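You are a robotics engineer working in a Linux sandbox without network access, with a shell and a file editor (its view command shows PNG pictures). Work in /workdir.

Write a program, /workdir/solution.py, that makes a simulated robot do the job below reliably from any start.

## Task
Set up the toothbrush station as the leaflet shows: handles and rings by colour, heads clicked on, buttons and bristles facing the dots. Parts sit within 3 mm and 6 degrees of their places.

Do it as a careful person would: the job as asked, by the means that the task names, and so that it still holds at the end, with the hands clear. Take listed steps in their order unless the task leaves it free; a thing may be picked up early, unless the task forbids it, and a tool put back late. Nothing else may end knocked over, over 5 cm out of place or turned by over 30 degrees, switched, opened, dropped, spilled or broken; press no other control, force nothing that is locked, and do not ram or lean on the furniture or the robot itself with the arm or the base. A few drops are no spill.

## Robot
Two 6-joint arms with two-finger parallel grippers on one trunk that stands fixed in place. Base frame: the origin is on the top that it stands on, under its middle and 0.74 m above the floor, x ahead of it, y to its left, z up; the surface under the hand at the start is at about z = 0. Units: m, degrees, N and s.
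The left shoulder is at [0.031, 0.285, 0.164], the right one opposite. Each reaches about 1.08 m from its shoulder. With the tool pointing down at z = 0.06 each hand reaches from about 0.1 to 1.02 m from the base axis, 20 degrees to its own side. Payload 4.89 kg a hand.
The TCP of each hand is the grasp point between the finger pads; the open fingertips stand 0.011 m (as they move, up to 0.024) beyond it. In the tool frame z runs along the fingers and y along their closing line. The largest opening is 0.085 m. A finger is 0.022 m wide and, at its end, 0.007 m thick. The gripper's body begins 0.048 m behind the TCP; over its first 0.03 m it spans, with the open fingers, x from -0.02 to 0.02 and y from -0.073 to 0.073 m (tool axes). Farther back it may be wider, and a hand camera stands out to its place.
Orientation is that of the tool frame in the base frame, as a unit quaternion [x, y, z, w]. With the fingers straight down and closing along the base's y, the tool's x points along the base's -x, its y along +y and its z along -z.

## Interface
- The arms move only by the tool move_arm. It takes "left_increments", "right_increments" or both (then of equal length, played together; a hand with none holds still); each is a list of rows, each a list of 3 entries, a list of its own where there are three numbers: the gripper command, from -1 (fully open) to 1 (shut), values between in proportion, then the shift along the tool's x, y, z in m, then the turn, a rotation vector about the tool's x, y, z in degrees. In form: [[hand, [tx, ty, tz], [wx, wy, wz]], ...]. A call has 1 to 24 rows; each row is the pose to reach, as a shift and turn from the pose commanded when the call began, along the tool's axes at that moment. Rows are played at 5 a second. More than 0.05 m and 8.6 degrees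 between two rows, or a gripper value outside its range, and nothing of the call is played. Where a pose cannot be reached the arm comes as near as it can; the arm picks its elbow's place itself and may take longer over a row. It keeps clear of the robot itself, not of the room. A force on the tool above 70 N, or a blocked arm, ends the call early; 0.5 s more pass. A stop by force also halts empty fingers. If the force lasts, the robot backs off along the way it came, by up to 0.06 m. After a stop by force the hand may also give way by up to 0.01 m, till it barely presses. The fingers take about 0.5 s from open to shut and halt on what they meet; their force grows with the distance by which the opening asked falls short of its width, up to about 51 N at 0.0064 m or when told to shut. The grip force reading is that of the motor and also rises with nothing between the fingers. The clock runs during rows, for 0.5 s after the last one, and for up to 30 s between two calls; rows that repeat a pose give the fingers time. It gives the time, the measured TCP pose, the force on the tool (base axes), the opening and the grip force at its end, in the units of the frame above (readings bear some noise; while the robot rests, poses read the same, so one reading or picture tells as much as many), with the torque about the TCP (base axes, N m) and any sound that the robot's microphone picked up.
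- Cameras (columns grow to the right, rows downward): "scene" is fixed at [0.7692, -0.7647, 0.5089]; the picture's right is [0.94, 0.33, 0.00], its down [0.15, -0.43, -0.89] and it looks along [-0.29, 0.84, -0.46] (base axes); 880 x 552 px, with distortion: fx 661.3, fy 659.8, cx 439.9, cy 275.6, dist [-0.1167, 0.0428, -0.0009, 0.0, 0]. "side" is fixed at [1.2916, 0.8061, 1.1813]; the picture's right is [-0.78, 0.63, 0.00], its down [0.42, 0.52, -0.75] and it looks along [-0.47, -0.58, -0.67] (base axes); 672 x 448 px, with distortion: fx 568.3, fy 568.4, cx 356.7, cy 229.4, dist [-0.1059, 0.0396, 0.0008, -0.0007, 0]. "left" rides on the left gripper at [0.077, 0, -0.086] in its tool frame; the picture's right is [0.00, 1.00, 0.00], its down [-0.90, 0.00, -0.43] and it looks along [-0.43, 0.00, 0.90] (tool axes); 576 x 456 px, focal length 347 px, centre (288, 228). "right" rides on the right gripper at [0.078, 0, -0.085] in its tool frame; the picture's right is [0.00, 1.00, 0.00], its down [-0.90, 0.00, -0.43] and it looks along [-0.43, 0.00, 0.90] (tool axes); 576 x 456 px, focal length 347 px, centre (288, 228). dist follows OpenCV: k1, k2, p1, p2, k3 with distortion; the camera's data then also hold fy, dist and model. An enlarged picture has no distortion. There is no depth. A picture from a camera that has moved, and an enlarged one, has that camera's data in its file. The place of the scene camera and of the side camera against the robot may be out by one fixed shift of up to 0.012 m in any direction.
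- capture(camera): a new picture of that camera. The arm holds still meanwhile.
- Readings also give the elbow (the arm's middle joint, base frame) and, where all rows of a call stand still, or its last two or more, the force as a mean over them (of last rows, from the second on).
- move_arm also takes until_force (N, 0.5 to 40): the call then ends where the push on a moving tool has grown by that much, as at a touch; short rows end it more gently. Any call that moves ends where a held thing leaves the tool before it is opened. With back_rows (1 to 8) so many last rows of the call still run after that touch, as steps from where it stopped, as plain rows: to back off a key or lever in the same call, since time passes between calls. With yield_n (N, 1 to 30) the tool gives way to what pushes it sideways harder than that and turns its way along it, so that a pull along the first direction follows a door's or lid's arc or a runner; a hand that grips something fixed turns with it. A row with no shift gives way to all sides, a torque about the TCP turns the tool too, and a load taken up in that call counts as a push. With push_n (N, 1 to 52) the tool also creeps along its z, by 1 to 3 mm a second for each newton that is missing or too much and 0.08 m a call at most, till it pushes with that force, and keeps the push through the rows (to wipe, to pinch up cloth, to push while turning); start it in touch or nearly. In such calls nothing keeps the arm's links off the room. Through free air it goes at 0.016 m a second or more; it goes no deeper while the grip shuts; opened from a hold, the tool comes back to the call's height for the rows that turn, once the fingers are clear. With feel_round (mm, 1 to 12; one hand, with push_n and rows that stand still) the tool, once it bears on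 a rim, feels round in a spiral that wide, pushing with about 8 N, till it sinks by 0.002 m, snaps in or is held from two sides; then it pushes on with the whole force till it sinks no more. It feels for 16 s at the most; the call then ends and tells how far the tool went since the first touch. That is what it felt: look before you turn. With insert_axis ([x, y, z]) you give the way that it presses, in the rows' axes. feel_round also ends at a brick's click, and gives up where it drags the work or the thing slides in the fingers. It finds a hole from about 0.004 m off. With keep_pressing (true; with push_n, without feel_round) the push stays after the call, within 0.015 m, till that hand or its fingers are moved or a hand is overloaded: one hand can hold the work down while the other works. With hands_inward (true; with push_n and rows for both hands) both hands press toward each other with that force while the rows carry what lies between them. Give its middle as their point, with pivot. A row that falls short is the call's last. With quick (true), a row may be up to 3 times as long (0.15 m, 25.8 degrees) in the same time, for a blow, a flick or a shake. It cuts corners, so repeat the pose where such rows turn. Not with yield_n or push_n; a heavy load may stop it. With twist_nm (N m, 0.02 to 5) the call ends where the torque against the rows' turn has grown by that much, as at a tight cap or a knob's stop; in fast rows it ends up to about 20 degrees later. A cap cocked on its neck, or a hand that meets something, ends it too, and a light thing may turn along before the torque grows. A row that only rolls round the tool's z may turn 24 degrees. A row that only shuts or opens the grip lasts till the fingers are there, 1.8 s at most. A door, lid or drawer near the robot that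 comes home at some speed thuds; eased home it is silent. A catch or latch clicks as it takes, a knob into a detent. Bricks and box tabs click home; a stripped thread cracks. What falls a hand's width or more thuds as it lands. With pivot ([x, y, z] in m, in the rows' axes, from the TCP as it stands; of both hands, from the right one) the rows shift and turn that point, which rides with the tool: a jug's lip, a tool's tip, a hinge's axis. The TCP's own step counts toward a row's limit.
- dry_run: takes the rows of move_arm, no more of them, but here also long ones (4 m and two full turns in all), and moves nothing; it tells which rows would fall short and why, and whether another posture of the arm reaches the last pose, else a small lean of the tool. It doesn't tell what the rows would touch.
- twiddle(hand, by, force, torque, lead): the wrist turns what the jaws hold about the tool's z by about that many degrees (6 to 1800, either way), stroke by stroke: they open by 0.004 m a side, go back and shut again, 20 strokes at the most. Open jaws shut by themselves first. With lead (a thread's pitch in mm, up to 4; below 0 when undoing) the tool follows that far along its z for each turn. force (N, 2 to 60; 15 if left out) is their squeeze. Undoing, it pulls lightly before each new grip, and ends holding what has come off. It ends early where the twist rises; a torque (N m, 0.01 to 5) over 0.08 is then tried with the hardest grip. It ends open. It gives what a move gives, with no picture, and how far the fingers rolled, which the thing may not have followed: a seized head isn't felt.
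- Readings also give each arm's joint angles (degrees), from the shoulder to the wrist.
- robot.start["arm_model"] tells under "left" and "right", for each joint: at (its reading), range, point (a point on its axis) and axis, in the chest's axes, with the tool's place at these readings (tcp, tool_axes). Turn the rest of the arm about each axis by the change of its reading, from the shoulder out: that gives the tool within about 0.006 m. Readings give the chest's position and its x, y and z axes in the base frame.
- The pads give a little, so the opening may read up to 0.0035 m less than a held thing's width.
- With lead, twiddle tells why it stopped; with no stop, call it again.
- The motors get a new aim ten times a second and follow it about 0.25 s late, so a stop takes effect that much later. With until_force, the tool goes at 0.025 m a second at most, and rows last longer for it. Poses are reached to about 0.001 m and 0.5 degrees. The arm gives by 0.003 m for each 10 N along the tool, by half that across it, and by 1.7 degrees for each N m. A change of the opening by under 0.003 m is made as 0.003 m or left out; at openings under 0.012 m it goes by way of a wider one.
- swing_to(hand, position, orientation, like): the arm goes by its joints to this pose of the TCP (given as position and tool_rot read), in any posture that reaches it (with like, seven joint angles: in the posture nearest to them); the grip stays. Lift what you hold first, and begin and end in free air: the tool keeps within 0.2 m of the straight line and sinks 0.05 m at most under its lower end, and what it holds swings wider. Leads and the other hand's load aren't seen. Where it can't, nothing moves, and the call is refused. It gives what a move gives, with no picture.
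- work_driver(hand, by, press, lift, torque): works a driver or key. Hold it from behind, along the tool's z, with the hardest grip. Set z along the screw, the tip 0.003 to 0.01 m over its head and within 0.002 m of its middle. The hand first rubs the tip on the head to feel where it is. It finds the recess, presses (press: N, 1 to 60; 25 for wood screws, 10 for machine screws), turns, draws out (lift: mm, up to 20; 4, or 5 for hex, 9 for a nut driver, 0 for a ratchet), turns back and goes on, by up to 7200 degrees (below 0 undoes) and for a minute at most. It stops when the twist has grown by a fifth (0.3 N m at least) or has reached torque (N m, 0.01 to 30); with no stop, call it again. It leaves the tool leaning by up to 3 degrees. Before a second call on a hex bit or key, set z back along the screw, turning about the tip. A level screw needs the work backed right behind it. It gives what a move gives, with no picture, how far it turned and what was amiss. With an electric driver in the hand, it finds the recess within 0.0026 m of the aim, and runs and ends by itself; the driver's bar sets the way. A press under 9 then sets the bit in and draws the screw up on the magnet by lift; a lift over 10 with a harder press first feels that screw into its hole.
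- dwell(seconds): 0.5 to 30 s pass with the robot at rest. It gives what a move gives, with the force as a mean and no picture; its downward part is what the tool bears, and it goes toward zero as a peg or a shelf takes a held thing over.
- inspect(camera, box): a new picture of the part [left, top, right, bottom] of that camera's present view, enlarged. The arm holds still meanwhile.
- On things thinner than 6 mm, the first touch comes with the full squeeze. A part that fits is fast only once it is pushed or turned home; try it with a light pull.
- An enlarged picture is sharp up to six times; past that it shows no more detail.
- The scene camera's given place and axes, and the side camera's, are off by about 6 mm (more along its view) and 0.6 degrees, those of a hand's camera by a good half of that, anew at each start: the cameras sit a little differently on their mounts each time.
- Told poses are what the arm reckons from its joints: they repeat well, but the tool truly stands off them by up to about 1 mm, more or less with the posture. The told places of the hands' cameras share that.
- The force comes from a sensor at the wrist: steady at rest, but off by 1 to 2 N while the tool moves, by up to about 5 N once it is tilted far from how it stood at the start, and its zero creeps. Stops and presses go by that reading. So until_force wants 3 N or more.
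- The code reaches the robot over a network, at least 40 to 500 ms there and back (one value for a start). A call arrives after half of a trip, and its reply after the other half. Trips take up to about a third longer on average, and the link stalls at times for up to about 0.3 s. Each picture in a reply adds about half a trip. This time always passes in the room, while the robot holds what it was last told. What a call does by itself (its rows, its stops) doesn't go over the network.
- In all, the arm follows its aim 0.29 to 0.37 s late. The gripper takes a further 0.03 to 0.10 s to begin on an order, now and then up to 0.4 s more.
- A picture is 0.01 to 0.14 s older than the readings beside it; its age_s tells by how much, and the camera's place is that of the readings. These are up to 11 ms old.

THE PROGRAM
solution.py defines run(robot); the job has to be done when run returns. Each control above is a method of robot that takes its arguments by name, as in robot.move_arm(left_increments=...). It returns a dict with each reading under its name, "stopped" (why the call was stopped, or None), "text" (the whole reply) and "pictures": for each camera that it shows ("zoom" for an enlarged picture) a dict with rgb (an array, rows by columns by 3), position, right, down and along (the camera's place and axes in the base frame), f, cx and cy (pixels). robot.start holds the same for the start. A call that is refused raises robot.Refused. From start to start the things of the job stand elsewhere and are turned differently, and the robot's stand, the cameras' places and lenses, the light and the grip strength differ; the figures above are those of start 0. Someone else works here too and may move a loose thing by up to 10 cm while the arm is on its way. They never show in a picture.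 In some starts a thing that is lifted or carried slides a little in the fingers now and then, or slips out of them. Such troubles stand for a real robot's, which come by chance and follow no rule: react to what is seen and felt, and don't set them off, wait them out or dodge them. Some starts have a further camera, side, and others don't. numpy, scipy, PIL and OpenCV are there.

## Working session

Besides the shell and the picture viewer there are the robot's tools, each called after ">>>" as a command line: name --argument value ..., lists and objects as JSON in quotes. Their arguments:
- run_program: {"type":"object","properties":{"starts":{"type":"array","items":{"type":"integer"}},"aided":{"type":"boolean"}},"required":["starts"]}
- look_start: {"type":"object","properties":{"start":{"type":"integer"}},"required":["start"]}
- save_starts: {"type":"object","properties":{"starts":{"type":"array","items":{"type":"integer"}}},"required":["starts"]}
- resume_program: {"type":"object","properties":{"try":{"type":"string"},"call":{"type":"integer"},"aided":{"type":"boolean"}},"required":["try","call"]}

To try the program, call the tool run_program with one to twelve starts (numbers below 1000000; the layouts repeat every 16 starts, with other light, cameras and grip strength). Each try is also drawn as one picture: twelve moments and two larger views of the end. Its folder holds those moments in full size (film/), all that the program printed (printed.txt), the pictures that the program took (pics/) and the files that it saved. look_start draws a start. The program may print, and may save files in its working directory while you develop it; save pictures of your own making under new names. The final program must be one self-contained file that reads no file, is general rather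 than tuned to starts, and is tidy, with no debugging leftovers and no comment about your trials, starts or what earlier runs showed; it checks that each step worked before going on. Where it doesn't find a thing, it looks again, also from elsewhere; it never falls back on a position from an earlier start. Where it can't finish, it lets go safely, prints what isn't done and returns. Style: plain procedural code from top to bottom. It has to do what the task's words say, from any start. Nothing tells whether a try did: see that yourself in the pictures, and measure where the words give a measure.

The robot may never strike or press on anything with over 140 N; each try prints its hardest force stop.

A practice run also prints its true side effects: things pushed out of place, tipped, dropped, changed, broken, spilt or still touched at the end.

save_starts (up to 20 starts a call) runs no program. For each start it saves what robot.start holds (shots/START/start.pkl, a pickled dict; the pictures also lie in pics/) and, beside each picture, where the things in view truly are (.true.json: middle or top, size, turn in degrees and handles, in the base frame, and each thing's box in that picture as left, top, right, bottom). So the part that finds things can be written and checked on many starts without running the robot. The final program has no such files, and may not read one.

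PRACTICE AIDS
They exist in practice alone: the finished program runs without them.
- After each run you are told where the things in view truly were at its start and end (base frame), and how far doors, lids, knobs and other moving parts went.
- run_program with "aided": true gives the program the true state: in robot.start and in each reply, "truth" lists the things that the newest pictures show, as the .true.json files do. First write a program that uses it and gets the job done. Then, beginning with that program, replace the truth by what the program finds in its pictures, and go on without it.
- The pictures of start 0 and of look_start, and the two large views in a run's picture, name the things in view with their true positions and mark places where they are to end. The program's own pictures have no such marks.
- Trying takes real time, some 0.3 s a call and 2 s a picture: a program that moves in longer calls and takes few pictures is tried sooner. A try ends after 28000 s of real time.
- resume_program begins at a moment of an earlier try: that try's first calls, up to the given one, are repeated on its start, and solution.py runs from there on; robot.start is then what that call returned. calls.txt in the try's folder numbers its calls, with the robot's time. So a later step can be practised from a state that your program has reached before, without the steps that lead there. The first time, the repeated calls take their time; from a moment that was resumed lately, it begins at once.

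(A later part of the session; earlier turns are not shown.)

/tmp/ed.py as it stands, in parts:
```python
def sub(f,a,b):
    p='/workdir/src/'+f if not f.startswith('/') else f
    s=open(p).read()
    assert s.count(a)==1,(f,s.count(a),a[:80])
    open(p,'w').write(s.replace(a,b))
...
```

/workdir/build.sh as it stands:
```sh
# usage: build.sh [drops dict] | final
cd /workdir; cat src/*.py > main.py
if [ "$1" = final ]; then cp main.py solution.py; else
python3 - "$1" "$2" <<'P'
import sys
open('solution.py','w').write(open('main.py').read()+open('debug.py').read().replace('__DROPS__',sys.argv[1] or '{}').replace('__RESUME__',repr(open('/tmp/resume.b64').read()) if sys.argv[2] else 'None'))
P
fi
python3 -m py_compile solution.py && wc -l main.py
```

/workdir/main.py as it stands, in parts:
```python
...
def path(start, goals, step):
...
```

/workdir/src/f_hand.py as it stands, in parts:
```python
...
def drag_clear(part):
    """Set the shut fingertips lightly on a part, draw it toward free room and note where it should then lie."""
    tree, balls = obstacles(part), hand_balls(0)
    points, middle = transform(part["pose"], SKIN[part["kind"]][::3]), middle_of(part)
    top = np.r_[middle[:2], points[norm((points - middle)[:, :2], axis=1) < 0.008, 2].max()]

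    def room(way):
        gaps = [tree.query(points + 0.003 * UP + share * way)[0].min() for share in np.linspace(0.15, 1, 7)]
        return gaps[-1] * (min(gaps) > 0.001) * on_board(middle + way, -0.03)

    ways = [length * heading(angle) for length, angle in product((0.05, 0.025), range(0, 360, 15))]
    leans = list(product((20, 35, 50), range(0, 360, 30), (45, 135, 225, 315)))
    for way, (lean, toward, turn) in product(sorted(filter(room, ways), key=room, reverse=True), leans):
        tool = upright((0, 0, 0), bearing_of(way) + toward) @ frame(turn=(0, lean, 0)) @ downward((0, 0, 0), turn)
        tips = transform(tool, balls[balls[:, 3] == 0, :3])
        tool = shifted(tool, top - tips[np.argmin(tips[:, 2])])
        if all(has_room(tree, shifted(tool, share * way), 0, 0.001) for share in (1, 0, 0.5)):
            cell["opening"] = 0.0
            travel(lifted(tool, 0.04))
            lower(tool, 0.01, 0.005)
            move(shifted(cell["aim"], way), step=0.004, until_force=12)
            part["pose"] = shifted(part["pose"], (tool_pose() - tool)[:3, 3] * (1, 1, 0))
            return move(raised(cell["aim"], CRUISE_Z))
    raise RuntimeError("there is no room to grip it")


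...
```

```bash
cd /workdir; cat src/c_pictures.py src/d_stand.py
```

```text
# ---------------------------------------------------------------- pictures

def camera_pose(picture):
    return from_axes(picture["position"], picture["right"], unit(np.array(picture["along"], float)))


def make_view(picture):
    tool = camera_pose(picture) @ inv(cell["told_mount"])
    return {"tool": tool, "camera": tool @ cell["mount"], "f": picture["f"], "rgb": picture["rgb"],
            "centre": np.array([picture["cx"], picture["cy"]]) - 0.5, "gain": cell["gain"],
            "opening": width(), "maps": {}}


def project(view, points):
    local = (np.asarray(points, float) - view["camera"][:3, 3]) @ view["camera"][:3, :3]
    return view["centre"] + view["f"] * local[..., :2] / np.maximum(local[..., 2:], 0.005)


def backproject(view, pixels, z):
    flat = (np.asarray(pixels, float) - view["centre"]) / view["f"]
    rays = np.concatenate([flat, np.ones(flat.shape[:-1] + (1,))], -1) @ view["camera"][:3, :3].T
    eye = view["camera"][:3, 3]
    return eye + rays * (z - eye[2]) / np.minimum(rays[..., 2:], -0.05)


def pixel_size(view, place):
    return norm(place - view["camera"][:3, 3]) / view["f"]


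def view_from(tool):
    """The lens and pose of the whole picture for a tool pose."""
    picture = cell["robot"].start["pictures"]["right"]
    return {"camera": tool @ cell["mount"], "f": picture["f"], "centre": np.array([picture["cx"], picture["cy"]]),
            "size": np.array(picture["rgb"].shape[1::-1], float)}


def look(points=None, margin=0.012):
    """A picture of the hand's camera, enlarged on the given points if there are any."""
    if points is not None:
        whole = view_from(tool_pose())
        pixels, pad = project(whole, points), margin / pixel_size(whole, np.mean(points, 0))
        low, high = pixels.min(0) - pad, pixels.max(0) + pad
        share = max(np.max((high - low) / whole["size"]), 1 / 6)
        if share < 0.9:
            corner = np.clip((low + high - share * whole["size"]) / 2, 0, (1 - share) * whole["size"])
            box = [int(value) for value in (*corner, *(corner + share * whole["size"]))]
            return make_view(cell["robot"].inspect(camera="right", box=box)["pictures"]["zoom"])
    return make_view(cell["robot"].capture(camera="right")["pictures"]["right"])


def stand_off(place, bearing, slant, height=CRUISE_Z):
    """Put the camera where it sees the place from about this bearing, slant degrees off the vertical."""
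    offset, cell["opening"] = cell["mount"][:3, 3], FULL_OPENING
    rise = height - offset[2] - place[2]
    tree, balls = obstacles(), hand_balls(FULL_OPENING)
    turns = (0, 15, -15, 30, -30, 50, -50)
    options = product(turns + (75, -75, 110, -110), (1, 0.5), (0, 10, 20, 30), turns)
    for aside, share, lean, turn in sorted(options, key=lambda o: 2 * abs(o[0]) - 80 * o[1] + o[2] + abs(o[3]) / 2):
        eye = place + rise * (np.tan(np.radians(share * slant)) * heading(bearing + aside) + (0, 0, 1))
        pose = frame(eye, (-lean, 0, 0)) @ downward((0, 0, 0), bearing + aside + 180 + turn) @ frame(-offset)
        view = view_from(pose)
        u, v = project(view, place) / view["size"]
        if 0.17 < u < 0.83 and 0.12 < v < 0.6 and is_free(tree, pose, balls, 0.02):
            return travel(pose)
    raise RuntimeError("the camera can't be brought there")


def sample(image, pixels, outside=0.0):
    pixels = np.asarray(pixels, np.float32)
    values = cv2.remap(image, pixels.reshape(len(pixels), -1, 2), None, cv2.INTER_LINEAR, borderValue=(outside,) * 3)
    return values.reshape(pixels.shape[:-1] + image.shape[2:])


def image_of(view):
    if "image" not in view["maps"]:
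        view["maps"]["image"] = cv2.GaussianBlur(view["rgb"].astype(np.float32), (0, 0), 0.8) * view["gain"] / 255
    return view["maps"]["image"]


def blueness_of(view):
    """How blue each pixel is, as a share of how blue the board is in this picture."""
    image = image_of(view)
    blueness = (image[..., 2] - image[..., 0]) / (image[..., 2] + image[..., 0] + 0.02)
    board = lattice(*[np.arange(-half, half, 0.008) for half in BOARD_HALF])
    values = sample(blueness, project(view, transform(cell["board"], board)))
    values = values[values > 0.4 * cell["blue"]]
    return blueness / (np.percentile(values, 35) if len(values) > 10 else cell["blue"])


def colour_map(view, colour):
    """How much each pixel looks like the colour, from 0 to 1."""
    if colour not in view["maps"]:
        hue, saturation, value = cv2.split(cv2.cvtColor(image_of(view), cv2.COLOR_RGB2HSV))
        if colour == "white":
            tinted = np.where(np.abs(wrap(hue - 220)) < 30, 0, ramp(saturation, 0.22, 0.36))
            likeness = ramp(blueness_of(view), 0.75, 0.25) * (1 - tinted) * ramp(value, 0.12, 0.22)
        elif colour == "blue":
            likeness = ramp(np.abs(wrap(hue - 220)), 25, 15) * ramp(blueness_of(view), 0.4, 0.7)
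        else:
            middle, spread, least = COLOURS[colour]
            likeness = (ramp(np.abs(wrap(hue - middle)), spread + 5, spread - 5)
                        * ramp(saturation, least - 0.06, least + 0.06) * ramp(value, 0.04, 0.08))
        view["maps"][colour] = likeness.astype(np.float32)
    return view["maps"][colour]


def paint(view, solids, grow=0):
    """The pixels that convex solids, given by points in the base frame, cover."""
    mask = np.zeros(view["rgb"].shape[:2], np.uint8)
    for solid in solids:
        hull = cv2.convexHull(np.clip(project(view, solid), -5000, 5000).astype(np.float32))
        cv2.fillConvexPoly(mask, np.round(hull * 16).astype(np.int32), 1, shift=4)
    return cv2.dilate(mask, np.ones((2 * grow + 1,) * 2, np.uint8)) if grow else mask


def fingers(view):
    half, tip = 500 * view["opening"], 1000 * tip_of(view["opening"]) + 1
    pieces = [block((-12, 12), (half - 0.5, half + 9), (tip - 40, tip)),
              block((-15, 15), (half + 6, half + 30), (-50, tip - 20))]
    return [transform(view["tool"], piece * (1, side, 1)) for piece in pieces for side in (1, -1)]


def blind(view, part):
    """The pixels that can tell nothing about a part: something hides it there, or has its colour."""
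    eye, white, solids = view["camera"][:3, 3], part["colour"] == "white", []
    low = solids_of(part)[0][:, 2].min() < RIM_Z - 0.003
    for thing in cell["things"]:
        if thing is part or thing["kind"] == "pin":
            continue
        if thing["kind"] in ("stand", "cup", "peg") and not white:
            solids += solids_of(thing)[thing["kind"] == "stand":] * int(low and thing["kind"] != "peg")
        elif white or thing["colour"] == part["colour"] or norm(middle_of(thing) - eye) < norm(middle_of(part) - eye):
            solids += solids_of(thing)
    mask = paint(view, solids, 2) | paint(view, fingers(view))
    if white:
        board = block(*[(-half, half) for half in 1000 * BOARD_HALF - 4], (0, 0))
        mask |= 1 - paint(view, [transform(cell["board"], board)])
    return mask


# ---------------------------------------------------------------- fitting shapes to pictures

def layers_of(view, kind, colour, pose):
    """What shows of a part, colour by colour: its pieces, their likeness and the pixels to leave out."""
    def covered(*pieces):
        return paint(view, [transform(pose, piece) for piece in pieces], 1)

    likeness = colour_map(view, colour)
    if kind == "button":
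        return [([BUTTON], pale_map(view, colour, pose), 1 - covered(BODY, BUTTON))]
    if kind == "handle":
        return [([BODY], likeness, covered(COLLAR, SHAFT)), ([COLLAR], 1 - likeness, covered(SHAFT) | (1 - covered(BODY)))]
    if kind == "ringed":
        return [([BODY, RING_ON], likeness, covered(SHAFT)), ([COLLAR_TOP], 1 - likeness, covered(SHAFT))]
    if kind == "head" and is_lying(pose):
        return [([FOOT, NECK], likeness, covered(BRUSH))]
    return [(PIECES[kind], likeness, 0)]


def pale_map(view, colour, pose):
    """How pale each pixel is against the body of the handle at this pose."""
    saturation = cv2.cvtColor(image_of(view), cv2.COLOR_RGB2HSV)[..., 1]
    body = (paint(view, [transform(pose, BODY)]) > 0) & (colour_map(view, colour) > 0.5)
    usual = np.median(saturation[body]) if body.any() else 0.5
    return ramp(saturation, 0.7 * usual, 0.35 * usual).astype(np.float32)


def outline(view, pieces, pose, hidden):
    """Points along the silhouette of a shape, in its own frame, and their outward normals."""
    points, normals = [], []
    for piece in pieces:
        pixels = project(view, transform(pose, piece))
        first = cv2.convexHull(pixels.astype(np.float32), returnPoints=False).ravel()
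        second = np.roll(first, -1)
        sides = pixels[second] - pixels[first]
        lengths = norm(sides, axis=1) + 1e-9
        ends = np.cumsum(lengths)
        along = np.arange(0, ends[-1], max(2.0, ends[-1] / 250))
        k = np.searchsorted(ends, along)
        share = 1 - (ends[k] - along) / lengths[k]
        points.append(piece[first[k]] + share[:, None] * (piece[second[k]] - piece[first[k]]))
        normals.append(sides[k, ::-1] * (1, -1) / lengths[k, None])
    points, normals = np.vstack(points), np.vstack(normals)
    pixels = project(view, transform(pose, points))
    own = paint(view, [transform(pose, piece) for piece in pieces])
    free = (sample(own, pixels + 2.5 * normals, 1) == 0) & (sample(hidden, pixels, 1) == 0)
    return points[free], normals[free]


def find_edges(view, likeness, pixels, normals, reach):
    """For each outline point, how far along its normal the picture's edge lies, and how clear it is."""
    steps = np.arange(-reach - 6, reach + 7)
    lines = pixels[:, None] + steps[:, None] * normals[:, None]
    total = np.cumsum(sample(likeness, lines), 1)
    k = np.arange(6, len(steps) - 6)
    drop = (total[:, k - 1] - total[:, k - 5] - total[:, k + 4] + total[:, k]) / 4
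    drop *= sample(np.ones_like(likeness), lines[:, k + 4]) > 0.99
    best = np.argmax(drop * (1 - 0.4 * (steps[k] / reach) ** 2), 1)
    rows = np.arange(len(pixels))
    colours = sample(image_of(view), lines)
    change = np.pad(norm(colours[:, 2:] - colours[:, :-2], axis=2), ((0, 0), (1, 1)))
    near = k[best][:, None] + np.arange(-2, 3)
    peak = near[rows, np.argmax(change[rows[:, None], near], 1)]
    before, at, after = (change[rows, peak + i] for i in (-1, 0, 1))
    fine = np.clip(0.5 * (after - before) / np.maximum(2 * at - before - after, 1e-6), -0.5, 0.5)
    return steps[peak] + fine, drop[rows, best]


def fit(views, part, pose, slack, reach=0.004, pivot=0.0, kind=None):
    """Refine a part's pose on its edges, searching so far from its outline.

    slack is how far it may shift (mm) and turn (degrees) in its own frame, about the point at
    height pivot on its axis. Returns the pose and the share of the outline that lies on an edge.
    """
    slack, x, centre = np.asarray(slack, float), np.zeros(6), np.array([0, 0, pivot])
    masks = [paint(view, fingers(view)) if kind == "button" else blind(view, part) for view in views]

    def placed(values):
        return pose @ frame(centre + values[:3] * slack[:3] / 1000, values[3:] * slack[3:]) @ frame(-centre)

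    def misses(values):
        at = placed(values)
        return np.concatenate([np.sum((project(view, transform(at, points)) - edges) * normals, 1) / grain
                               for view, points, normals, edges, grain in matches])

    for span in (reach, reach, reach / 2, 0.0015, 0.001, 0.001):
        now, matches, count = placed(x), [], 0
        for view, mask in zip(views, masks):
            scale = pixel_size(view, middle_of(dict(part, pose=now)))
            for pieces, likeness, hidden in layers_of(view, kind or part["kind"], part["colour"], now):
                points, normals = outline(view, pieces, now, mask | hidden)
                if len(points) > 0:
                    pixels = project(view, transform(now, points))
                    offsets, clarity = find_edges(view, likeness, pixels, normals, max(3, int(span / scale)))
                    edges, good = pixels + offsets[:, None] * normals, clarity > 0.25
                    count += len(points)
                    matches.append((view, points[good], normals[good], edges[good], max(0.5, 0.00012 / scale)))
        if sum(len(match[1]) for match in matches) < 12:
            return pose, 0.0
        for _ in range(5):
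            miss = misses(x)
            slopes = np.column_stack([(misses(x + 1e-3 * e) - miss) / 1e-3 if free else 0 * miss
                                      for e, free in zip(np.eye(6), slack)])
            weights = 0.1 / (1 + (miss / max(1.0, 1.5 * np.median(np.abs(miss)))) ** 2 / 2) ** 2
            x -= np.linalg.solve(slopes.T @ (weights[:, None] * slopes) + np.eye(6), slopes.T @ (weights * miss) + x)
    return placed(x), float(np.sum(np.abs(misses(x)) < 2.5) / count)


def best_fit(view, part, guesses, *terms):
    """The best of the fits from several guesses; the first guess is preferred if it does nearly as well."""
    fits = [fit([view], part, guess, *terms) for guess in guesses]
    return fits[int(np.argmax([quality + 0.03 * (k == 0) for k, (_, quality) in enumerate(fits)]))]


def overlap(views, masks, part, pose):
    """How well a part at this pose fills the patches of its colour and no more, up to 1."""
    pieces = PIECES[part["kind"]][:4 if part["kind"] == "head" else 1]
    solids = [transform(pose, piece) for piece in pieces]
    scores, shares = [], []
    for view, mask in zip(views, masks):
        low, high = (extreme(project(view, np.vstack(solids)), 0) for extreme in (np.min, np.max))
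        band = max(2, int(0.003 / pixel_size(view, solids[0].mean(0))))
        if np.any(high < 0) or np.any(low > mask.shape[::-1]):
            continue
        box = tuple(slice(max(0, int(low[k]) - band), int(high[k]) + band + 2) for k in (1, 0))
        inside, seen, likeness = paint(view, solids)[box], 1 - mask[box], colour_map(view, part["colour"])[box]
        if not np.any(inside & seen):
            continue
        around = cv2.dilate(inside, np.ones((2 * band + 1,) * 2, np.uint8)) - inside
        area = sum(cv2.contourArea(cv2.convexHull(project(view, solid).astype(np.float32))) for solid in solids)
        shares.append(min(1.0, np.sum(inside & seen) / area))
        scores.append(cv2.mean(likeness, inside & seen)[0] - cv2.mean(likeness, around & seen)[0])
    return float(np.average(scores, weights=shares) * ramp(max(shares), 0.15, 0.5)) if scores else 0.0


# ---------------------------------------------------------------- the stand, the board and the camera's mount

def chroma_of(patch):
    tint = patch / (patch.sum(2, keepdims=True) + 0.05)
    return tint, norm(tint - tint.mean(2, keepdims=True), axis=2).astype(np.float32)


def dot_contrast(chroma, spacing):
    """How much more colourful a dot-sized disc is than the band round it, on a map seen from above."""
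    cells = np.arange(-0.011, 0.0111, spacing)
    radius = norm(lattice(cells, cells), axis=2)
    disc, rim = radius < 0.0055, (radius > 0.008) & (radius < 0.0105)
    return cv2.filter2D(chroma, -1, disc / disc.sum() - rim / rim.sum())


def read_dot(view, place, reach):
    """The pixel of the dot within reach of the place and the name of its colour, or None."""
    grid = lattice(*[np.arange(-72, 73) * 0.00025] * 2)
    radius = norm(grid, axis=2)
    for search in (reach, 0.002):
        patch = sample(image_of(view), project(view, place + grid), np.nan)
        if np.isnan(patch[radius < 0.009]).any():
            return None
        tint, chroma = chroma_of(np.nan_to_num(patch))
        best = np.unravel_index(np.argmax(np.where(radius <= search, dot_contrast(chroma, 0.00025), -1)), radius.shape)
        place = place + grid[best]
    disc, rim, gap = radius < 0.0055, (radius > 0.008) & (radius < 0.0105), (radius > 0.0078) & (radius < 0.0085)
    inner, outer = np.median(tint[disc], 0), np.median(tint[rim], 0)
    if norm(inner - outer) < 0.012:
        return None
    share = ramp((tint - outer) @ (inner - outer) / norm(inner - outer) ** 2, 0.3, 0.7) * (radius < 0.0085)
    if share[disc].mean() < 0.85 or share[gap].mean() > 0.25:
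        return None
    middle = place - grid[best] + np.sum(grid * share[..., None], (0, 1)) / share.sum()
    hue = cv2.cvtColor(np.float32([[inner / outer]]), cv2.COLOR_RGB2HSV)[0, 0, 0]
    return project(view, middle), min(COLOURS, key=lambda colour: abs(wrap(hue - COLOURS[colour][0])))


def stand_from_dots(views, stand, reach):
    """The stand's pose from the dots near where they are expected, or None if under two show."""
    found = [(index, backproject(view, dot[0], DECK_Z)) for view in views
             for index, place in enumerate(transform(stand, DOTS))
             if (dot := read_dot(view, place, reach)) and cell["colours"][index] in (None, dot[1])]
    if len({index for index, _ in found}) < 2:
        return None

    def misses(x):
        places = transform(upright((x[0], x[1], DECK_Z), x[2]), DOTS)
        return np.concatenate([places[index] - seen for index, seen in found])

    best = least_squares(misses, [*stand[:2, 3], yaw_of(stand)], loss="soft_l1", f_scale=0.0003, x_scale=[1, 1, 500])
    return upright((*best.x[:2], DECK_Z), best.x[2]) if np.median(np.abs(best.fun)) < 0.002 else None


def spot_stand(view):
    """The stand shows as four coloured dots in a row along the edge of a bright slab; None if it doesn't."""
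    grid = lattice(np.arange(0.25, 0.85, 0.001), np.arange(-0.55, 0.45, 0.001), DECK_Z)
    top = sample(image_of(view), project(view, grid))
    brightness = cv2.blur(top.min(2), (15, 15))
    dots = dot_contrast(chroma_of(top)[1], 0.001) * cv2.erode(top.max(2), np.ones((19, 19), np.uint8))
    peaks = np.argwhere((dots == cv2.dilate(dots, np.ones((15, 15), np.uint8))) & (dots > 0.004))
    peaks = sorted(peaks, key=lambda peak: -dots[tuple(peak)])[:25]
    guesses = [upright(grid[tuple(peak)], yaw) @ frame(-dot) for peak, dot, yaw in product(peaks, DOTS[::3], range(0, 360, 2))]
    if not guesses:
        return None
    probes = np.vstack([DOTS, SOCKETS + (-0.026, 0.015, 0), SOCKETS + (0.088, 0.015, 0)])
    cells = (np.array([transform(guess, probes) for guess in guesses]) - grid[0, 0])[..., :2] * 1000
    light = sample(brightness, cells[:, 4:])
    scores = np.sort(sample(cv2.dilate(dots, np.ones((3, 3), np.uint8)), cells[:, :4]), 1) @ (1, 3, 0.2, 0.2)
    best = np.argmax(scores * (np.median(light[:, :4], 1) > 1.2 * np.median(light[:, 4:], 1)))
    return stand_from_dots([view], guesses[best], 0.006)


def set_stand(pose):
    """Note the stand's pose; if it has moved, what is fitted on it has gone along."""
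    stand = cell["stand"]
    if norm(transform(pose, DOTS) - transform(stand["pose"], DOTS), axis=1).max() > 0.002:
        for thing in cell["things"]:
            if "seat" in thing:
                thing["pose"] = pose @ inv(stand["pose"]) @ thing["pose"]
    stand["pose"] = pose


def find_stand():
    for x, y, yaw in ((0.47, -0.08, 0), (0.5, -0.2, 20), (0.5, 0.06, -20), (0.53, -0.12, 90), (0.55, -0.05, 160)):
        require(move(raised(cell["aim"], 0.35), downward((x, y, 0.35), yaw)), "the arm was stopped on its way")
        pose = spot_stand(look())
        if pose is not None:
            return pose
    raise RuntimeError("the stand can't be found")


def find_board(views):
    """Slide a rectangle of the board's size to where it covers the most blue."""
    spacing, stand = 0.002, cell["stand"]["pose"]
    grid = lattice(np.arange(-0.35, 0.3, spacing), np.arange(-0.5, 0.5, spacing), BOARD_Z - DECK_Z)
    pixels = [project(view, transform(stand, grid)) for view in views]
    votes = sum(sample(colour_map(view, "blue") - 0.5, at) * (1 - sample(paint(view, fingers(view)), at))
                for view, at in zip(views, pixels))
    cover = cv2.blur(np.clip(votes, -0.5, 0.5), tuple(int(cells) for cells in 2 * BOARD_HALF / spacing),
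                     borderType=cv2.BORDER_CONSTANT)
    cell["board"] = stand @ frame(grid[np.unravel_index(np.argmax(cover), cover.shape)])


def calibrate(turned):
    """Find the camera's true mount, its white balance and the dots' colours from views round the stand."""
    stand = find_stand()
    cell["board"] = stand @ frame((-0.03, 0, BOARD_Z - DECK_Z))
    views, sightings = [], []
    for turn, slant, height in ((-90, 12, 0.28), (-45, 22, 0.25), (0, 8, 0.22), (0, 20, 0.32),
                                (45, 12, 0.25), (90, 22, 0.28), (170, 18, 0.25)):
        stand_off(stand[:3, 3], yaw_of(stand) + 180 + turn + turned, slant, height)
        view = look(transform(stand, DOTS), 0.03)
        views.append(view)
        seen = stand_from_dots([view], stand, 0.016)
        if seen is not None:
            sightings += [(view, index, *dot) for index, place in enumerate(transform(seen, DOTS))
                          if (dot := read_dot(view, place, 0.004))]
    votes = np.array([[sum((i, name) == (index, colour) for _, i, _, name in sightings) for colour in COLOURS]
                      for index in range(4)])
    require(len(sightings) >= 12 and len(set(votes.argmax(1))) == 4, "the dots on the stand can't be made out")

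    def mount(x):
        return cell["told_mount"] @ frame(x[:3] / 1000, x[3:6] / 10)

    def pose(x):
        return upright((x[6] / 1000, x[7] / 1000, DECK_Z), x[8] / 5)

    def misses(x):
        places = transform(pose(x), DOTS)
        return np.concatenate([(project(dict(view, camera=view["tool"] @ mount(x)), places[index]) - pixel)
                               * 350 / view["f"] for view, index, pixel, _ in sightings] + [x[:6] * 0.02])

    start = np.r_[np.zeros(6), stand[:2, 3] * 1000, yaw_of(stand) * 5]
    best = least_squares(misses, least_squares(misses, start).x, loss="soft_l1", f_scale=0.2)
    require(np.percentile(np.abs(best.fun), 85) < 0.6, "the views of the stand don't agree")
    cell["mount"], cell["stand"]["pose"] = mount(best.x), pose(best.x)

    def colours_at(xs, z):
        points = transform(pose(best.x), lattice(xs, (-0.115, -0.06, 0, 0.06, 0.115), z).reshape(-1, 3))
        values = np.vstack([sample(image_of(view), project(dict(view, camera=view["tool"] @ cell["mount"]), points))
                            / view["gain"] for view in views])
        return values[(values.max(1) < 0.97) & (values.min(1) > 0.02)]

    whites = colours_at((-0.028, 0.024), 0)
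    whites = whites[whites.min(1) > 0.35]
    if len(whites) > 3:
        cell["gain"] = np.clip(np.median(whites.mean(1, keepdims=True) / whites, 0), 0.85, 1.15).astype(np.float32)
    red, _, blue = (colours_at((-0.06, 0.065), BOARD_Z - DECK_Z) * cell["gain"]).T
    if len(red) > 3:
        cell["blue"] = max(0.08, np.median((blue - red) / (blue + red + 0.02)))
    cell["colours"] = [list(COLOURS)[k] for k in votes.argmax(1)]
```

```bash
cd /workdir; cat src/e_parts.py; cat debug.py; cat mkres.py; cat /tmp/seg.sh; cat plan2.py; cat /tmp/ed.py; ls runs
```

```text
# ---------------------------------------------------------------- finding the loose parts

def loose(kind, colour=None):
    return [thing for thing in cell["things"]
            if thing["kind"] == kind and colour in (None, thing["colour"]) and "seat" not in thing]


def patches(view, kind, colour):
    """The pixels of each patch of the colour that could be such a part and that nothing known explains."""
    above_all = {"kind": kind, "colour": colour, "pose": upright(view["camera"][:3, 3])}
    explained = blind(view, above_all) | paint(view, solids_of(cell["stand"])[-4:], 2)
    mask = (colour_map(view, colour) > 0.5).astype(np.uint8) & (1 - explained)
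    count, labels, stats, middles = cv2.connectedComponentsWithStats(mask)
    side_area, found = 2 * RADIUS[kind] * max(2 * RADIUS[kind], HEIGHT[kind]), []
    for k in range(1, count):
        place = backproject(view, middles[k], 0.03)
        if on_board(place, 0.08) and 0.08 < stats[k, cv2.CC_STAT_AREA] * pixel_size(view, place) ** 2 / side_area < 2:
            found.append(np.argwhere(labels == k)[:, ::-1])
    return found


def standing_guesses(view, kind, pixels):
    levels = (BOARD_Z, PEG_Z, DECK_Z) if kind == "ring" else (BOARD_Z, DECK_Z)
    yaws = yaw_of(cell["stand"]["pose"]) + np.arange(0, 360, 30 if kind == "head" else 360)
    return [raised(upright(backproject(view, pixels.mean(0), level + share * HEIGHT[kind]), yaw), level)
            for level, share, yaw in product(levels, (0.3, 0.45, 0.6), yaws)]


def lying_guesses(view, kind, pixels):
    guesses = []
    for level in (BOARD_Z, DECK_Z, RIM_Z):
        points = backproject(view, pixels, level + RADIUS[kind])
        long_way = bearing_of(np.linalg.eigh(np.cov(points[:, :2].T))[1][:, 1])
        turns = range(0, 180, 20) if kind == "ring" else (0, 180)
        shares, slopes = ((0.5,), (0,)) if kind == "ring" else ((0.3, 0.4, 0.5), (0, 0.25, -0.25))
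        for turn, share, slope in product(turns, shares, slopes):
            axis = unit(heading(long_way + turn) + (0, 0, slope))
            guesses.append(from_axes(points.mean(0) - share * HEIGHT[kind] * axis, UP, axis))
    return guesses


def fit_loose(views, part, pose):
    """Fit a guess freely; if it then nearly stands on the board, a peg or the stand, set it right on that."""
    kind = part["kind"]
    spin = 20 * (kind == "head" and not is_lying(pose))
    pose = fit(views, part, pose, (8, 8, 8, 6, 6, spin), 0.008, HEIGHT[kind] / 2)[0]
    middle = middle_of(dict(part, pose=pose))
    x, y, _ = transform(inv(cell["stand"]["pose"]), middle)
    levels = [DECK_Z] if abs(x) < 0.04 and abs(y) < 0.125 else [BOARD_Z * on_board(middle)] + [PEG_Z] * (kind == "ring")
    level = min(levels, key=lambda z: abs(z - pose[2, 3]))
    if tilt_of(pose) < (20 if kind == "ring" else 5) and abs(level - pose[2, 3]) < 0.008:
        pose = fit(views, part, upright((*middle[:2], level), yaw_of(pose)), (4, 4, 0, 0, 0, spin))[0]
    return pose


def explain(views, view, kind, colour, pixels):
    """The part that fits a patch best, standing or lying, and its score."""
    part = {"kind": kind, "colour": colour, "pose": upright(backproject(view, pixels.mean(0), BOARD_Z))}
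    masks, best = [blind(other, part) for other in views], (0.0, part)
    for guesses in (standing_guesses, lying_guesses):
        guess = max(guesses(view, kind, pixels), key=lambda pose: overlap(views, masks, part, pose))
        found = dict(part, pose=fit_loose(views, part, guess))
        score = overlap(views, [blind(other, found) for other in views], found, found["pose"])
        if score - 0.05 * is_lying(found["pose"]) > best[0] and on_board(middle_of(found), 0.03):
            best = score, found
        if best[0] > 0.7:
            break
    return best


def spot_parts(views, kind, colour, count):
    """Note up to so many more parts of this kind and colour that the pictures show."""
    sightings = [(view, pixels) for view in views for pixels in patches(view, kind, colour)]
    found = []
    for view, pixels in sorted(sightings, key=lambda sighting: -len(sighting[1]))[:40]:
        sure = [part for score, part in found if score > 0.6]
        if len(sure) < count and sample(paint(view, sum(map(solids_of, sure), []), 3), pixels).mean() < 0.5:
            found.append(explain(views, view, kind, colour, pixels))
    chosen = []
    for score, part in sorted(found, key=lambda entry: -entry[0]):
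        if score > 0.4 and all(norm(middle_of(part) - middle_of(other)) > 0.014 for other in chosen):
            chosen.append(part)
    cell["things"] += chosen[:count]
    return chosen[:count]


def count_of(kind, colour=None):
    kinds = {"handle": ("handle", "ringed"), "ring": ("ring", "ringed"), "head": ("head",)}[kind]
    return sum(thing["kind"] in kinds and colour in (None, thing["colour"]) for thing in cell["things"])


def survey(bearing):
    """Look along the board from one side and note the stand's place and the parts that are not known yet."""
    first, views = len(cell["things"]) == 1, []
    for y in (0.24, 0.12, 0, -0.12, -0.24):
        stand_off(transform(cell["board"], (0, y, 0)), yaw_of(cell["board"]) + bearing, 17, 0.33)
        views.append(look())
    if cell["unsure"]:
        stand = stand_from_dots(views, cell["stand"]["pose"], 0.012)
        set_stand(find_stand() if stand is None else stand)
        for thing in [thing for kind in HEIGHT for thing in loose(kind)]:
            forget(thing)
        cell["unsure"] = False
    if first:
        find_board(views)
    for kind, colour in [*product(("handle", "ring"), COLOURS), ("head", "white")]:
        missing = (4 if kind == "head" else 1) - count_of(kind, colour)
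        for part in spot_parts(views, kind, colour, missing) if missing > 0 else []:
            if first and tilt_of(part["pose"]) < 1:
                cell["things"].append({"kind": HOLDER[kind], "colour": "", "pose": raised(part["pose"], BOARD_Z)})


def is_on_holder(part):
    return tilt_of(part["pose"]) < 1 and any(norm((holder["pose"] - part["pose"])[:2, 3]) < 0.003
                                             for holder in loose(HOLDER[part["kind"]]))


def look_closer(part):
    """Find a part anew in enlarged pictures from both its sides."""
    points, views = np.vstack(solids_of(part)), []
    across = bearing_of(part["pose"][:3, 2]) + 90 if is_lying(part["pose"]) else yaw_of(cell["board"]) + 90
    for bearing in (across, across + 180):
        stand_off(points.mean(0), bearing, 24)
        views.append(look(points, 0.025))
    forget(part)
    found = spot_parts(views, part["kind"], part["colour"], 1)
    require(found, "it isn't where it was seen")
    return found[0]




# ======== practice-only logging ========
import pickle as _pk, time as _time, sys as _sys
_log = open("dbg.txt", "w")
_fits, _views = [], []
def _p(*a):
    print(*a, file=_log, flush=True)
def _ps(T):
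    return "[%.1f %.1f %.1f] yaw %.1f tilt %.1f" % (*(T[:3, 3] * 1e3), yaw_of(T), tilt_of(T))
_make_view, _fit, _play, _run, _require, _explain, _move = make_view, fit, play, run, require, explain, move
def _snap():
    return {k: ([dict(t) for t in v] if k == "things" else dict(v) if k == "stand" else v) for k, v in cell.items()
            if k in ("things", "stand", "board", "colours", "blue", "gain", "mount", "told_mount", "held", "shoulder", "least_swing")}
def make_view(picture):
    v = _make_view(picture); v["id"] = len(_views); v["truth"] = cell.get("_truth"); v["state"] = _snap(); _views.append(v)
    v["who"] = _sys._getframe(2).f_code.co_name
    if len(_views) > 12: _views[-12]["maps"].clear()
    return v
_NAME = {"handle": "toothbrush handle", "ringed": "toothbrush handle", "ring": "marker ring", "head": "brush head"}
def _truth_near(views, kind, T):
    mid = transform(T, (0.002 * (kind == "head"), 0, HEIGHT.get(kind, 0.151) / 2))
    ts = [t for v in views[::-1] for t in (v.get("truth") or []) if t["name"] == _NAME[kind]]
    if not ts: return ""
    t = min(ts, key=lambda t: norm(np.array(t["centre"]) - mid))
    return "| err %s dyaw %.1f tilt %s" % (np.round((mid - t["centre"]) * 1e3, 1), wrap(yaw_of(T) - t["yaw"] + 90), t["tilt"])
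def fit(views, part, pose, slack, *a, **k):
    T, q = _fit(views, part, pose, slack, *a, **k)
    f = _sys._getframe(1)
    while f.f_code.co_name[0] == "<" or f.f_code.co_name == "best_fit": f = f.f_back
    who = f.f_code.co_name
    _fits.append((who, [v["id"] for v in views], dict(part), pose, slack, a, k, T, q))
    D = inv(pose) @ T
    if who != "fit_loose" and not _count.get("_quiet"):
        _p("  fit#%d %s v%s %s %s q=%.2f %s d=%s r=%s %s" % (len(_fits) - 1, who, [v["id"] for v in views], k.get("kind", part["kind"]), part["colour"], q, _ps(T), np.round(D[:3, 3] * 1e3, 1), np.round(turn_of(D), 1), _truth_near(views, part["kind"], T)))
    return T, q
_best_fit = best_fit
def best_fit(view, part, guesses, *terms):
    _count["_quiet"] = 1; n = len(_fits)
    T, q = _best_fit(view, part, guesses, *terms)
    _count["_quiet"] = 0
    k = next(i for i in range(n, len(_fits)) if _fits[i][7] is T); D = inv(guesses[0]) @ T
    _p("  best#%d %s v[%d] %s %s q=%.2f %s d=%s r=%s %s %s" % (k, _fits[k][0], view["id"], part["kind"], part["colour"], q, _ps(T), np.round(D[:3, 3] * 1e3, 1), np.round(turn_of(D), 1), _truth_near([view], part["kind"], T), [round(f[8], 2) for f in _fits[n:]]))
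    return T, q
def explain(views, view, kind, colour, pixels):
    s, part = _explain(views, view, kind, colour, pixels)
    _p("  explain v%d %s %s n=%d score=%.2f %s %s" % (view["id"], kind, colour, len(pixels), s, _ps(part["pose"]), _truth_near(views, kind, part["pose"]) if s > 0.3 else ""))
    return s, part
def require(c, trouble):
    if not c: _p("!! FAIL", _sys._getframe(1).f_code.co_name, trouble)
    _require(c, trouble)
def play(poses, **o):
    try:
        return _play(poses, **o)
    except RuntimeError as e:
        _p("!! FAIL play", e); raise
    finally:
        r = cell["reply"]
        extra = [l[:90] for l in r["text"].split("\n") if not l.startswith(("left_", "right_", "chest", "time", "left joints", "right joints"))]
        extra = [l for l in extra if "so far" not in l or l not in _count.setdefault("_seen", set())]; _count.setdefault("_seen", set()).update(extra)
        J = arm_joints(tool_pose())
        if J is None: extra.append("MODEL: unreachable")
        elif norm(J[3] - r["right_elbow"]) > 0.03: extra.append("MODEL: elbow off %s" % np.round(J[3] - r["right_elbow"], 3))
        _p("  t%.0f %s lean %.0f roll %.0f sw %.0f F%s w%.1f %s %s" % (r["time"], np.round(np.array(r["right_position"]) * 1e3, 1), 180 - tilt_of(tool_pose()), r["right_joint angles"][6], r["right_joint angles"][0], r["right_contact_force"], r["right_width"] * 1e3, o or "", extra or ""))
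_DROPS = __DROPS__
_count = {}
def move(*goals, **o):
    part = cell["load"]
    f = _sys._getframe(1)
    if part and f.f_code.co_name == "travel" and f.f_back.f_code.co_name == "fit_on" and (f.f_locals["descend"] or not _DROPS.get("late")):
        _count[part["kind"]] = n = _count.get(part["kind"], 0) + 1
        rnd = np.random.default_rng(int(1e4 * cell["robot"].start["right_position"][0]) * 100 + n + 30 * len(part["kind"]))
        if rnd.random() < _DROPS.get(part["kind"], 0) and _count.get("x" + part["kind"], 0) < 2:
            _count["x" + part["kind"]] = _count.get("x" + part["kind"], 0) + 1
            poses = path(cell["aim"], goals, 0.005 if _DROPS.get("late") else 0.02)
            poses = poses[:max(2, int(len(poses) * rnd.uniform(0.55 if _DROPS.get("late") else 0.2, 1)))]
            for k in range(0, len(poses) - 3, 20): play(poses[k:min(k + 20, len(poses) - 3)])
            _p("** INJECTED DROP", part["kind"], part["colour"]); print("injected drop", part["kind"], part["colour"], "at x", round(transform(inv(cell["stand"]["pose"]), part["pose"][:3, 3])[0], 3))
            cell["load"], cell["opening"] = None, 0.06
            play(poses[-3:]); forget(part); cell["opening"] = 0.0
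            raise RuntimeError("it slipped out of the fingers")
    return _move(*goals, **o)
def _trace(name):
    f = globals()[name]
    def g(*a, **k):
        _p(">", name, *[x for x in a if isinstance(x, (str, int))], "cpu %.0f" % _time.process_time())
        out = f(*a, **k)
        if out is not None:
            _p("<", name, _ps(out) if isinstance(out, np.ndarray) and out.shape == (4, 4) else out if isinstance(out, (bool, str, float, int, np.bool_, np.number)) else "")
        return out
    globals()[name] = g
for _n in ("calibrate", "find_stand", "survey", "look_closer", "pick", "choose_grip", "set_down", "fit_on", "choose_turn", "goes_on", "button_angle", "regrip",
           "drag_clear", "close_at", "sees_head", "sees_handle", "finish_handle", "finish_ring", "finish_head", "do_step", "let_go", "stand_from_dots"):
    _trace(_n)
class _Cap(Exception): pass
_do_step, _let_go = do_step, let_go
def let_go():
    _count["fails"] = _count.get("fails", 0) + 1
    _p("!! LET GO", _sys.exc_info()[1])
    _let_go()
def do_step(*a):
    if cell["reply"]["time"] > 2400 or len(cell["done"]) >= _count.get("stop", 99) or _count.get("fails", 0) > 6 + sum(v for k, v in _count.items() if k[0] == "x"):
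        raise _Cap()
    _do_step(a[0], a[1], a[2] + 2 * bool(_RESUME))
class _Spy:
    def __init__(s, r): s.r = r
    def __getattr__(s, n):
        f = getattr(s.r, n)
        if n not in ("capture", "inspect"): return f
        def g(**k):
            out = f(**k); cell["_truth"] = out.get("truth"); return out
        return g
_RESUME = __RESUME__
def _resume(spy):
    import base64
    state, done, steps, extra = _pk.loads(base64.b64decode(_RESUME))
    spy.start = {**spy.r.dwell(seconds=0.5), **extra, "pictures": spy.r.capture(camera="right")["pictures"]}
    def park():
        cell.update(state); cell["stand"] = cell["things"][0]; cell["done"] = set(done); _count["stop"] = len(done) + steps
        cell["opening"] = 0.06; _let_go()
    globals().update(park_left_hand=park, calibrate=lambda turned: None)
def run(robot):
    try:
        spy = _Spy(robot)
        if _RESUME: _resume(spy)
        _run(spy)
    except _Cap:
        print("PRACTICE CAP")
    finally:
        D = inv(cell["told_mount"]) @ cell["mount"]; _p("mount", np.round(D[:3, 3] * 1e3, 2), np.round(turn_of(D), 2), cell["gain"], cell["blue"])
        _p("cpu", _time.process_time())
        for v in _views:
            v["maps"] = {}; v["rgb"] = cv2.imencode(".jpg", v["rgb"], [cv2.IMWRITE_JPEG_QUALITY, 97, cv2.IMWRITE_JPEG_SAMPLING_FACTOR, cv2.IMWRITE_JPEG_SAMPLING_FACTOR_444])[1]
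        _pk.dump((_views, _fits, _snap()), open("dbg.pkl", "wb"))
# usage: mkres.py run/start view n_done steps : state to resume with
import sys,pickle,base64,itertools
from an import *
V,F,C=load(sys.argv[1]); s=dict(V[int(sys.argv[2])]['state']); s.pop('stand')
done=list(itertools.product(m.HEIGHT,(3,2,1,0)))[:int(sys.argv[3])]
st=pickle.load(open('shots/%d/start.pkl'%(int(sys.argv[1].split('/')[1])%16),'rb'))
extra={k:st[k] for k in ('arm_model','chest position')}
open('/tmp/resume.b64','w').write(base64.b64encode(pickle.dumps((s,done,int(sys.argv[4]),extra))).decode())
print([(t['kind'],t.get('seat')) for t in s['things'] if 'seat' in t])
# usage: seg.sh run from to : compact log
sed -n "$2,$3p" /workdir/runs/$1/dbg.txt | grep -v "^> choose_grip\|^> stand_from\|^< stand_from\|^> sees_\|^> button\|^> choose_turn\|lean 0 roll.*w85" | grep -v "explain.*err \[ *-\?[01]\.[0-9]* *-\?[01]\.[0-9]* *-\?[01]\.[0-9]* *\] dyaw.* tilt 0$" | sed 's/stopped in row [0-9]* (right hand): //; s/the force on the tool changed by as much as was asked.*/TOUCH/' | cut -c1-${4:-215}
from plan import *
import collections
m.lower=lambda goal,a,b: fmove(goal)
def rel():
    C['load']=None; C['opening']=0.04; fmove(m.raised(C['aim'],0.28))
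m.release=rel
kind=sys.argv[1]; N=int(sys.argv[2]); rng=np.random.default_rng(int(sys.argv[3]) if len(sys.argv)>3 else 0)
res=collections.Counter(); pts=[]
for n in range(N):
    s=int(rng.integers(16)); setup(s); index=int(rng.integers(4))
    part=upto(kind,index)
    a=part['pose'][:3,3]; b=m.seat_of(index,'handle')[:3,3]-(0.075*(rng.random()<0.75),0,0)
    tree=m.obstacles(part)
    for _ in range(200):
        u=rng.uniform(0.2,1); c=a*(1-u)+b*u+rng.normal(0,0.035,3); yaw=rng.uniform(0,360)
        x,y,_z=m.transform(np.linalg.inv(C['stand']['pose']),c)
        level=0.024 if -0.037<x<0.043 and abs(y)<0.125 else 0.008
        c[2]=level
        if kind=='ring': pose=m.upright(c,yaw) if rng.random()<0.9 else m.from_axes(c+(0,0,.0095)-0.004*m.heading(yaw),m.UP,m.heading(yaw))
        else: pose=m.from_axes(c+(0,0,m.RADIUS[kind])-m.HEIGHT[kind]/2*m.heading(yaw),m.UP,m.heading(yaw))
        P=m.transform(pose,m.SKIN[kind]); P=P[P[:,2]>level+0.003]
        if tree.query(P)[0].min()>0.0015 and m.on_board(c,-0.005): break
    part['pose']=pose; hist=[]; t=time.time()
    loc=m.transform(np.linalg.inv(C['stand']['pose']),c)
    try:
        for k in range(6):
            if not m.is_on_holder(part):
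                P=np.vstack(m.solids_of(part)); ac=m.bearing_of(part['pose'][:3,2])+90 if m.is_lying(part['pose']) else m.yaw_of(C['board'])+90
                hist.append('look')
                for be in (ac,ac+180): m.stand_off(P.mean(0),be,24)
            hist.append('pick'); grip=pick(part)
            if grip is None:
                hist[-1]='push'; p0=part['pose'][:3,3].copy(); m.drag_clear(part); hist[-1]+=str(np.round((part['pose'][:2,3]-p0[:2])*1e3))+'L%.0f'%(180-m.tilt_of(C['aim']))
                x,y,_z=m.transform(np.linalg.inv(C['stand']['pose']),m.middle_of(part))
                if not (-0.037<x<0.043 and abs(y)<0.125) and level>0.02: level=0.008; part['pose'][2,3]-=0.016
                continue
            hist[-1]+='%.0f'%(180-m.tilt_of(grip))
            if not m.is_lying(part['pose']): break
            hist.append('down'); m.set_down()
        else: raise RuntimeError('no stand')
        hist.append('put'); put(index); out='ok%d'%k
    except RuntimeError as e: out='FAIL %s %s'%(hist[-1],e)
    res[out]+=1; pts.append((loc,pose,out))
    if not out.startswith('ok') or k>2 or 'push' in ''.join(hist): print(s,index,np.round(loc[:2]*1e3),'yaw %.0f'%m.wrap(yaw),'lying' if m.is_lying(pose) else '',' '.join(h for h in hist if h!='look'),out,'%.0fs'%(time.time()-t),flush=True)
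print(res)
def sub(f,a,b):
    p='/workdir/src/'+f if not f.startswith('/') else f
    s=open(p).read()
    assert s.count(a)==1,(f,s.count(a),a[:80])
    open(p,'w').write(s.replace(a,b))
def func(f,name,new):
    """replace a whole top-level function"""
    import re
    p='/workdir/src/'+f
    s=open(p).read()
    mm=re.search(r'^def '+name+r'\(.*?(?=^\S|\Z)',s[:],re.S|re.M)
    i=s.index('def '+name+'(') if s.startswith('def '+name+'(') else s.index('\ndef '+name+'(')+1
    m2=re.search(r'\n\n\n(?=\S)|\n*\Z',s[i:])
    open(p,'w').write(s[:i]+new.strip('\n')+s[i+m2.start():])
002_start5
003_start5
004_start0
005_start0
006_start0
007_start0
008_start0
009_start1
010_start1
011_start10
011_start11
011_start12
011_start13
011_start14
011_start2
011_start3
011_start4
011_start6
011_start7
011_start8
011_start9
012_start3
013_start1
013_start10
013_start15
013_start2
013_start20
013_start4
013_start6
013_start9
014_start10
014_start11
014_start12
014_start13
014_start3
014_start5
014_start7
014_start8
015_start10
015_start11
015_start3
015_start5
015_start7
015_start8
016_start12
016_start13
016_start14
016_start16
016_start17
016_start18
017_start18
017_start19
017_start21
017_start22
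017_start23
017_start24
018_start23
019_start23
020_start23
```

```bash
cd /workdir; bash build.sh '{}' 1; (time python3 plan2.py ring 150 3) 2>&1 | tail -30; sed -n 205,220p runs/017_start23/calls.txt | cut -c1-150; sed -n 208,220p runs/017_start21/calls.txt | cut -c1-150
```

```text
1478 main.py
11 1 [-52.  33.] yaw 178  push[-35. -35.]L35 pick0 put ok1 2s
14 0 [-50. -15.] yaw -116  push[-35. -35.]L35 pick0 put ok1 1s
13 2 [-10. -62.] yaw -140  push FAIL push there is no room to grip it 3s
8 2 [-50. -30.] yaw -96 lying push[-35. -35.]L20 pick55 down pick0 put ok2 2s
7 0 [-18. -66.] yaw -130 lying push[-50.   0.]L35 pick75 down pick45 down pick0 put ok3 2s
13 1 [ 24. -13.] yaw -127  push FAIL push there is no room to grip it 3s
5 0 [-49. -83.] yaw 180  push[-35. -35.]L35 pick0 put ok1 1s
11 3 [31. 51.] yaw 104 lying push[25.  0.]L35 push[50.  0.]L20 pick45 down pick0 put ok3 4s
Counter({'ok0': 121, 'ok2': 15, 'ok1': 10, 'FAIL push there is no room to grip it': 2, 'ok3': 2})

real	1m20.898s
user	1m19.885s
sys	0m0.793s
205 439.8 s move_arm
206 441.2 s move_arm
207 443.1 s move_arm
208 443.4 s inspect
209 446.5 s move_arm
210 449.2 s move_arm
211 450.7 s move_arm
212 452.1 s move_arm
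213 453.7 s move_arm
214 455.3 s move_arm
215 459.1 s move_arm
216 459.3 s capture
217 461.3 s move_arm
218 461.6 s capture
219 463.6 s move_arm
220 463.8 s capture
208 449.7 s move_arm
209 449.9 s inspect
210 451.2 s move_arm
211 452.7 s move_arm
212 454.2 s move_arm
213 456.3 s move_arm
214 458.4 s move_arm
215 462.4 s move_arm
216 462.6 s capture
217 464.6 s move_arm
218 464.9 s capture
219 466.9 s move_arm
220 467.1 s capture
```

```bash
cd /workdir; python3 - <<'P'
import sys; sys.path.insert(0,'/tmp')
from ed import *
sub('f_hand.py',"leans = list(product((20, 35, 50), range(0, 360, 30), (45, 135, 225, 315)))","leans = list(product((20, 35, 50), range(0, 360, 30), range(0, 360, 45)))")
P
bash build.sh '{}' 1; (time python3 plan2.py ring 150 3) 2>&1 | tail -30
```

```text
1478 main.py
11 1 [-52.  33.] yaw 178  push[-35. -35.]L20 pick0 put ok1 1s
14 0 [-50. -15.] yaw -116  push[-35. -35.]L20 pick0 put ok1 1s
13 2 [-10. -62.] yaw -140  push[-50.   0.]L35 pick12 put ok1 1s
8 2 [-50. -30.] yaw -96 lying push[-35. -35.]L20 pick55 down pick0 put ok2 2s
7 0 [-18. -66.] yaw -130 lying push[-50.   0.]L35 pick75 down pick45 down pick0 put ok3 2s
13 1 [ 24. -13.] yaw -127  push FAIL push there is no room to grip it 5s
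5 0 [-49. -83.] yaw 180  push[-35. -35.]L20 pick0 put ok1 1s
11 3 [31. 51.] yaw 104 lying push[50.  0.]L50 pick75 down pick45 down pick0 put ok3 3s
Counter({'ok0': 121, 'ok2': 15, 'ok1': 11, 'ok3': 2, 'FAIL push there is no room to grip it': 1})

real	1m19.669s
user	1m18.973s
sys	0m0.606s
```

>>> resume_program --try "017_start23" --call 214 --aided true

```text
start 23: the program ran to its end; ended at 536 s after 41 calls; force stops 0; side effects: none; picture: runs/021_start23/film.png
truly, at the start (base frame, m): charging stand middle [0.545, -0.063, 0.025], turned 91.0 degrees; toothbrush handle middle [0.556, -0.353, 0.084], turned 116.0 degrees; marker ring middle [0.401, -0.095, 0.018], turned 91.0 degrees; toothbrush handle middle [0.446, -0.355, 0.084], turned 51.0 degrees; marker ring middle [0.398, 0.017, 0.018], turned 91.0 degrees; toothbrush handle middle [0.555, -0.278, 0.084], turned 91.0 degrees; marker ring middle [0.402, -0.151, 0.018], turned 91.0 degrees; toothbrush handle middle [0.445, -0.28, 0.084], turned 146.0 degrees; marker ring middle [0.399, -0.039, 0.018], turned 91.0 degrees; brush head middle [0.562, 0.138, 0.047], turned 91.0 degrees; brush head middle [0.561, 0.213, 0.047], turned 91.0 degrees; brush head middle [0.462, 0.135, 0.047], turned 91.0 degrees; brush head middle [0.461, 0.21, 0.047], turned 91.0 degrees; blue work board middle [0.515, -0.063, 0.01], turned 91.0 degrees; peg middle [0.425, 0.4, 0.008], turned 80.0 degrees; leaflet middle [0.22, -0.114, 0.133], turned 90.0 degrees
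truly, at the end (base frame, m): charging stand middle [0.545, -0.063, 0.025], turned 91.0 degrees; toothbrush handle middle [0.541, -0.153, 0.1], turned 92.0 degrees; marker ring middle [0.401, -0.095, 0.018], turned 91.0 degrees; toothbrush handle middle [0.541, -0.092, 0.1], turned 93.0 degrees; marker ring middle [0.398, 0.017, 0.018], turned 91.0 degrees; toothbrush handle middle [0.54, -0.034, 0.1], turned 91.0 degrees; marker ring middle [0.54, -0.034, 0.153], turned -179.0 degrees; toothbrush handle middle [0.538, 0.028, 0.1], turned 93.0 degrees; marker ring middle [0.538, 0.027, 0.153], turned 92.0 degrees; brush head middle [0.562, 0.138, 0.047], turned 91.0 degrees; brush head middle [0.561, 0.213, 0.047], turned 91.0 degrees; brush head middle [0.463, 0.135, 0.047], turned 91.0 degrees; brush head middle [0.461, 0.21, 0.047], turned 91.0 degrees; blue work board middle [0.515, -0.063, 0.01], turned 91.0 degrees; peg middle [0.425, 0.4, 0.008], turned 80.0 degrees; peg tray middle [0.31, 0.41, 0.015], turned 90.0 degrees
PRACTICE CAP
```

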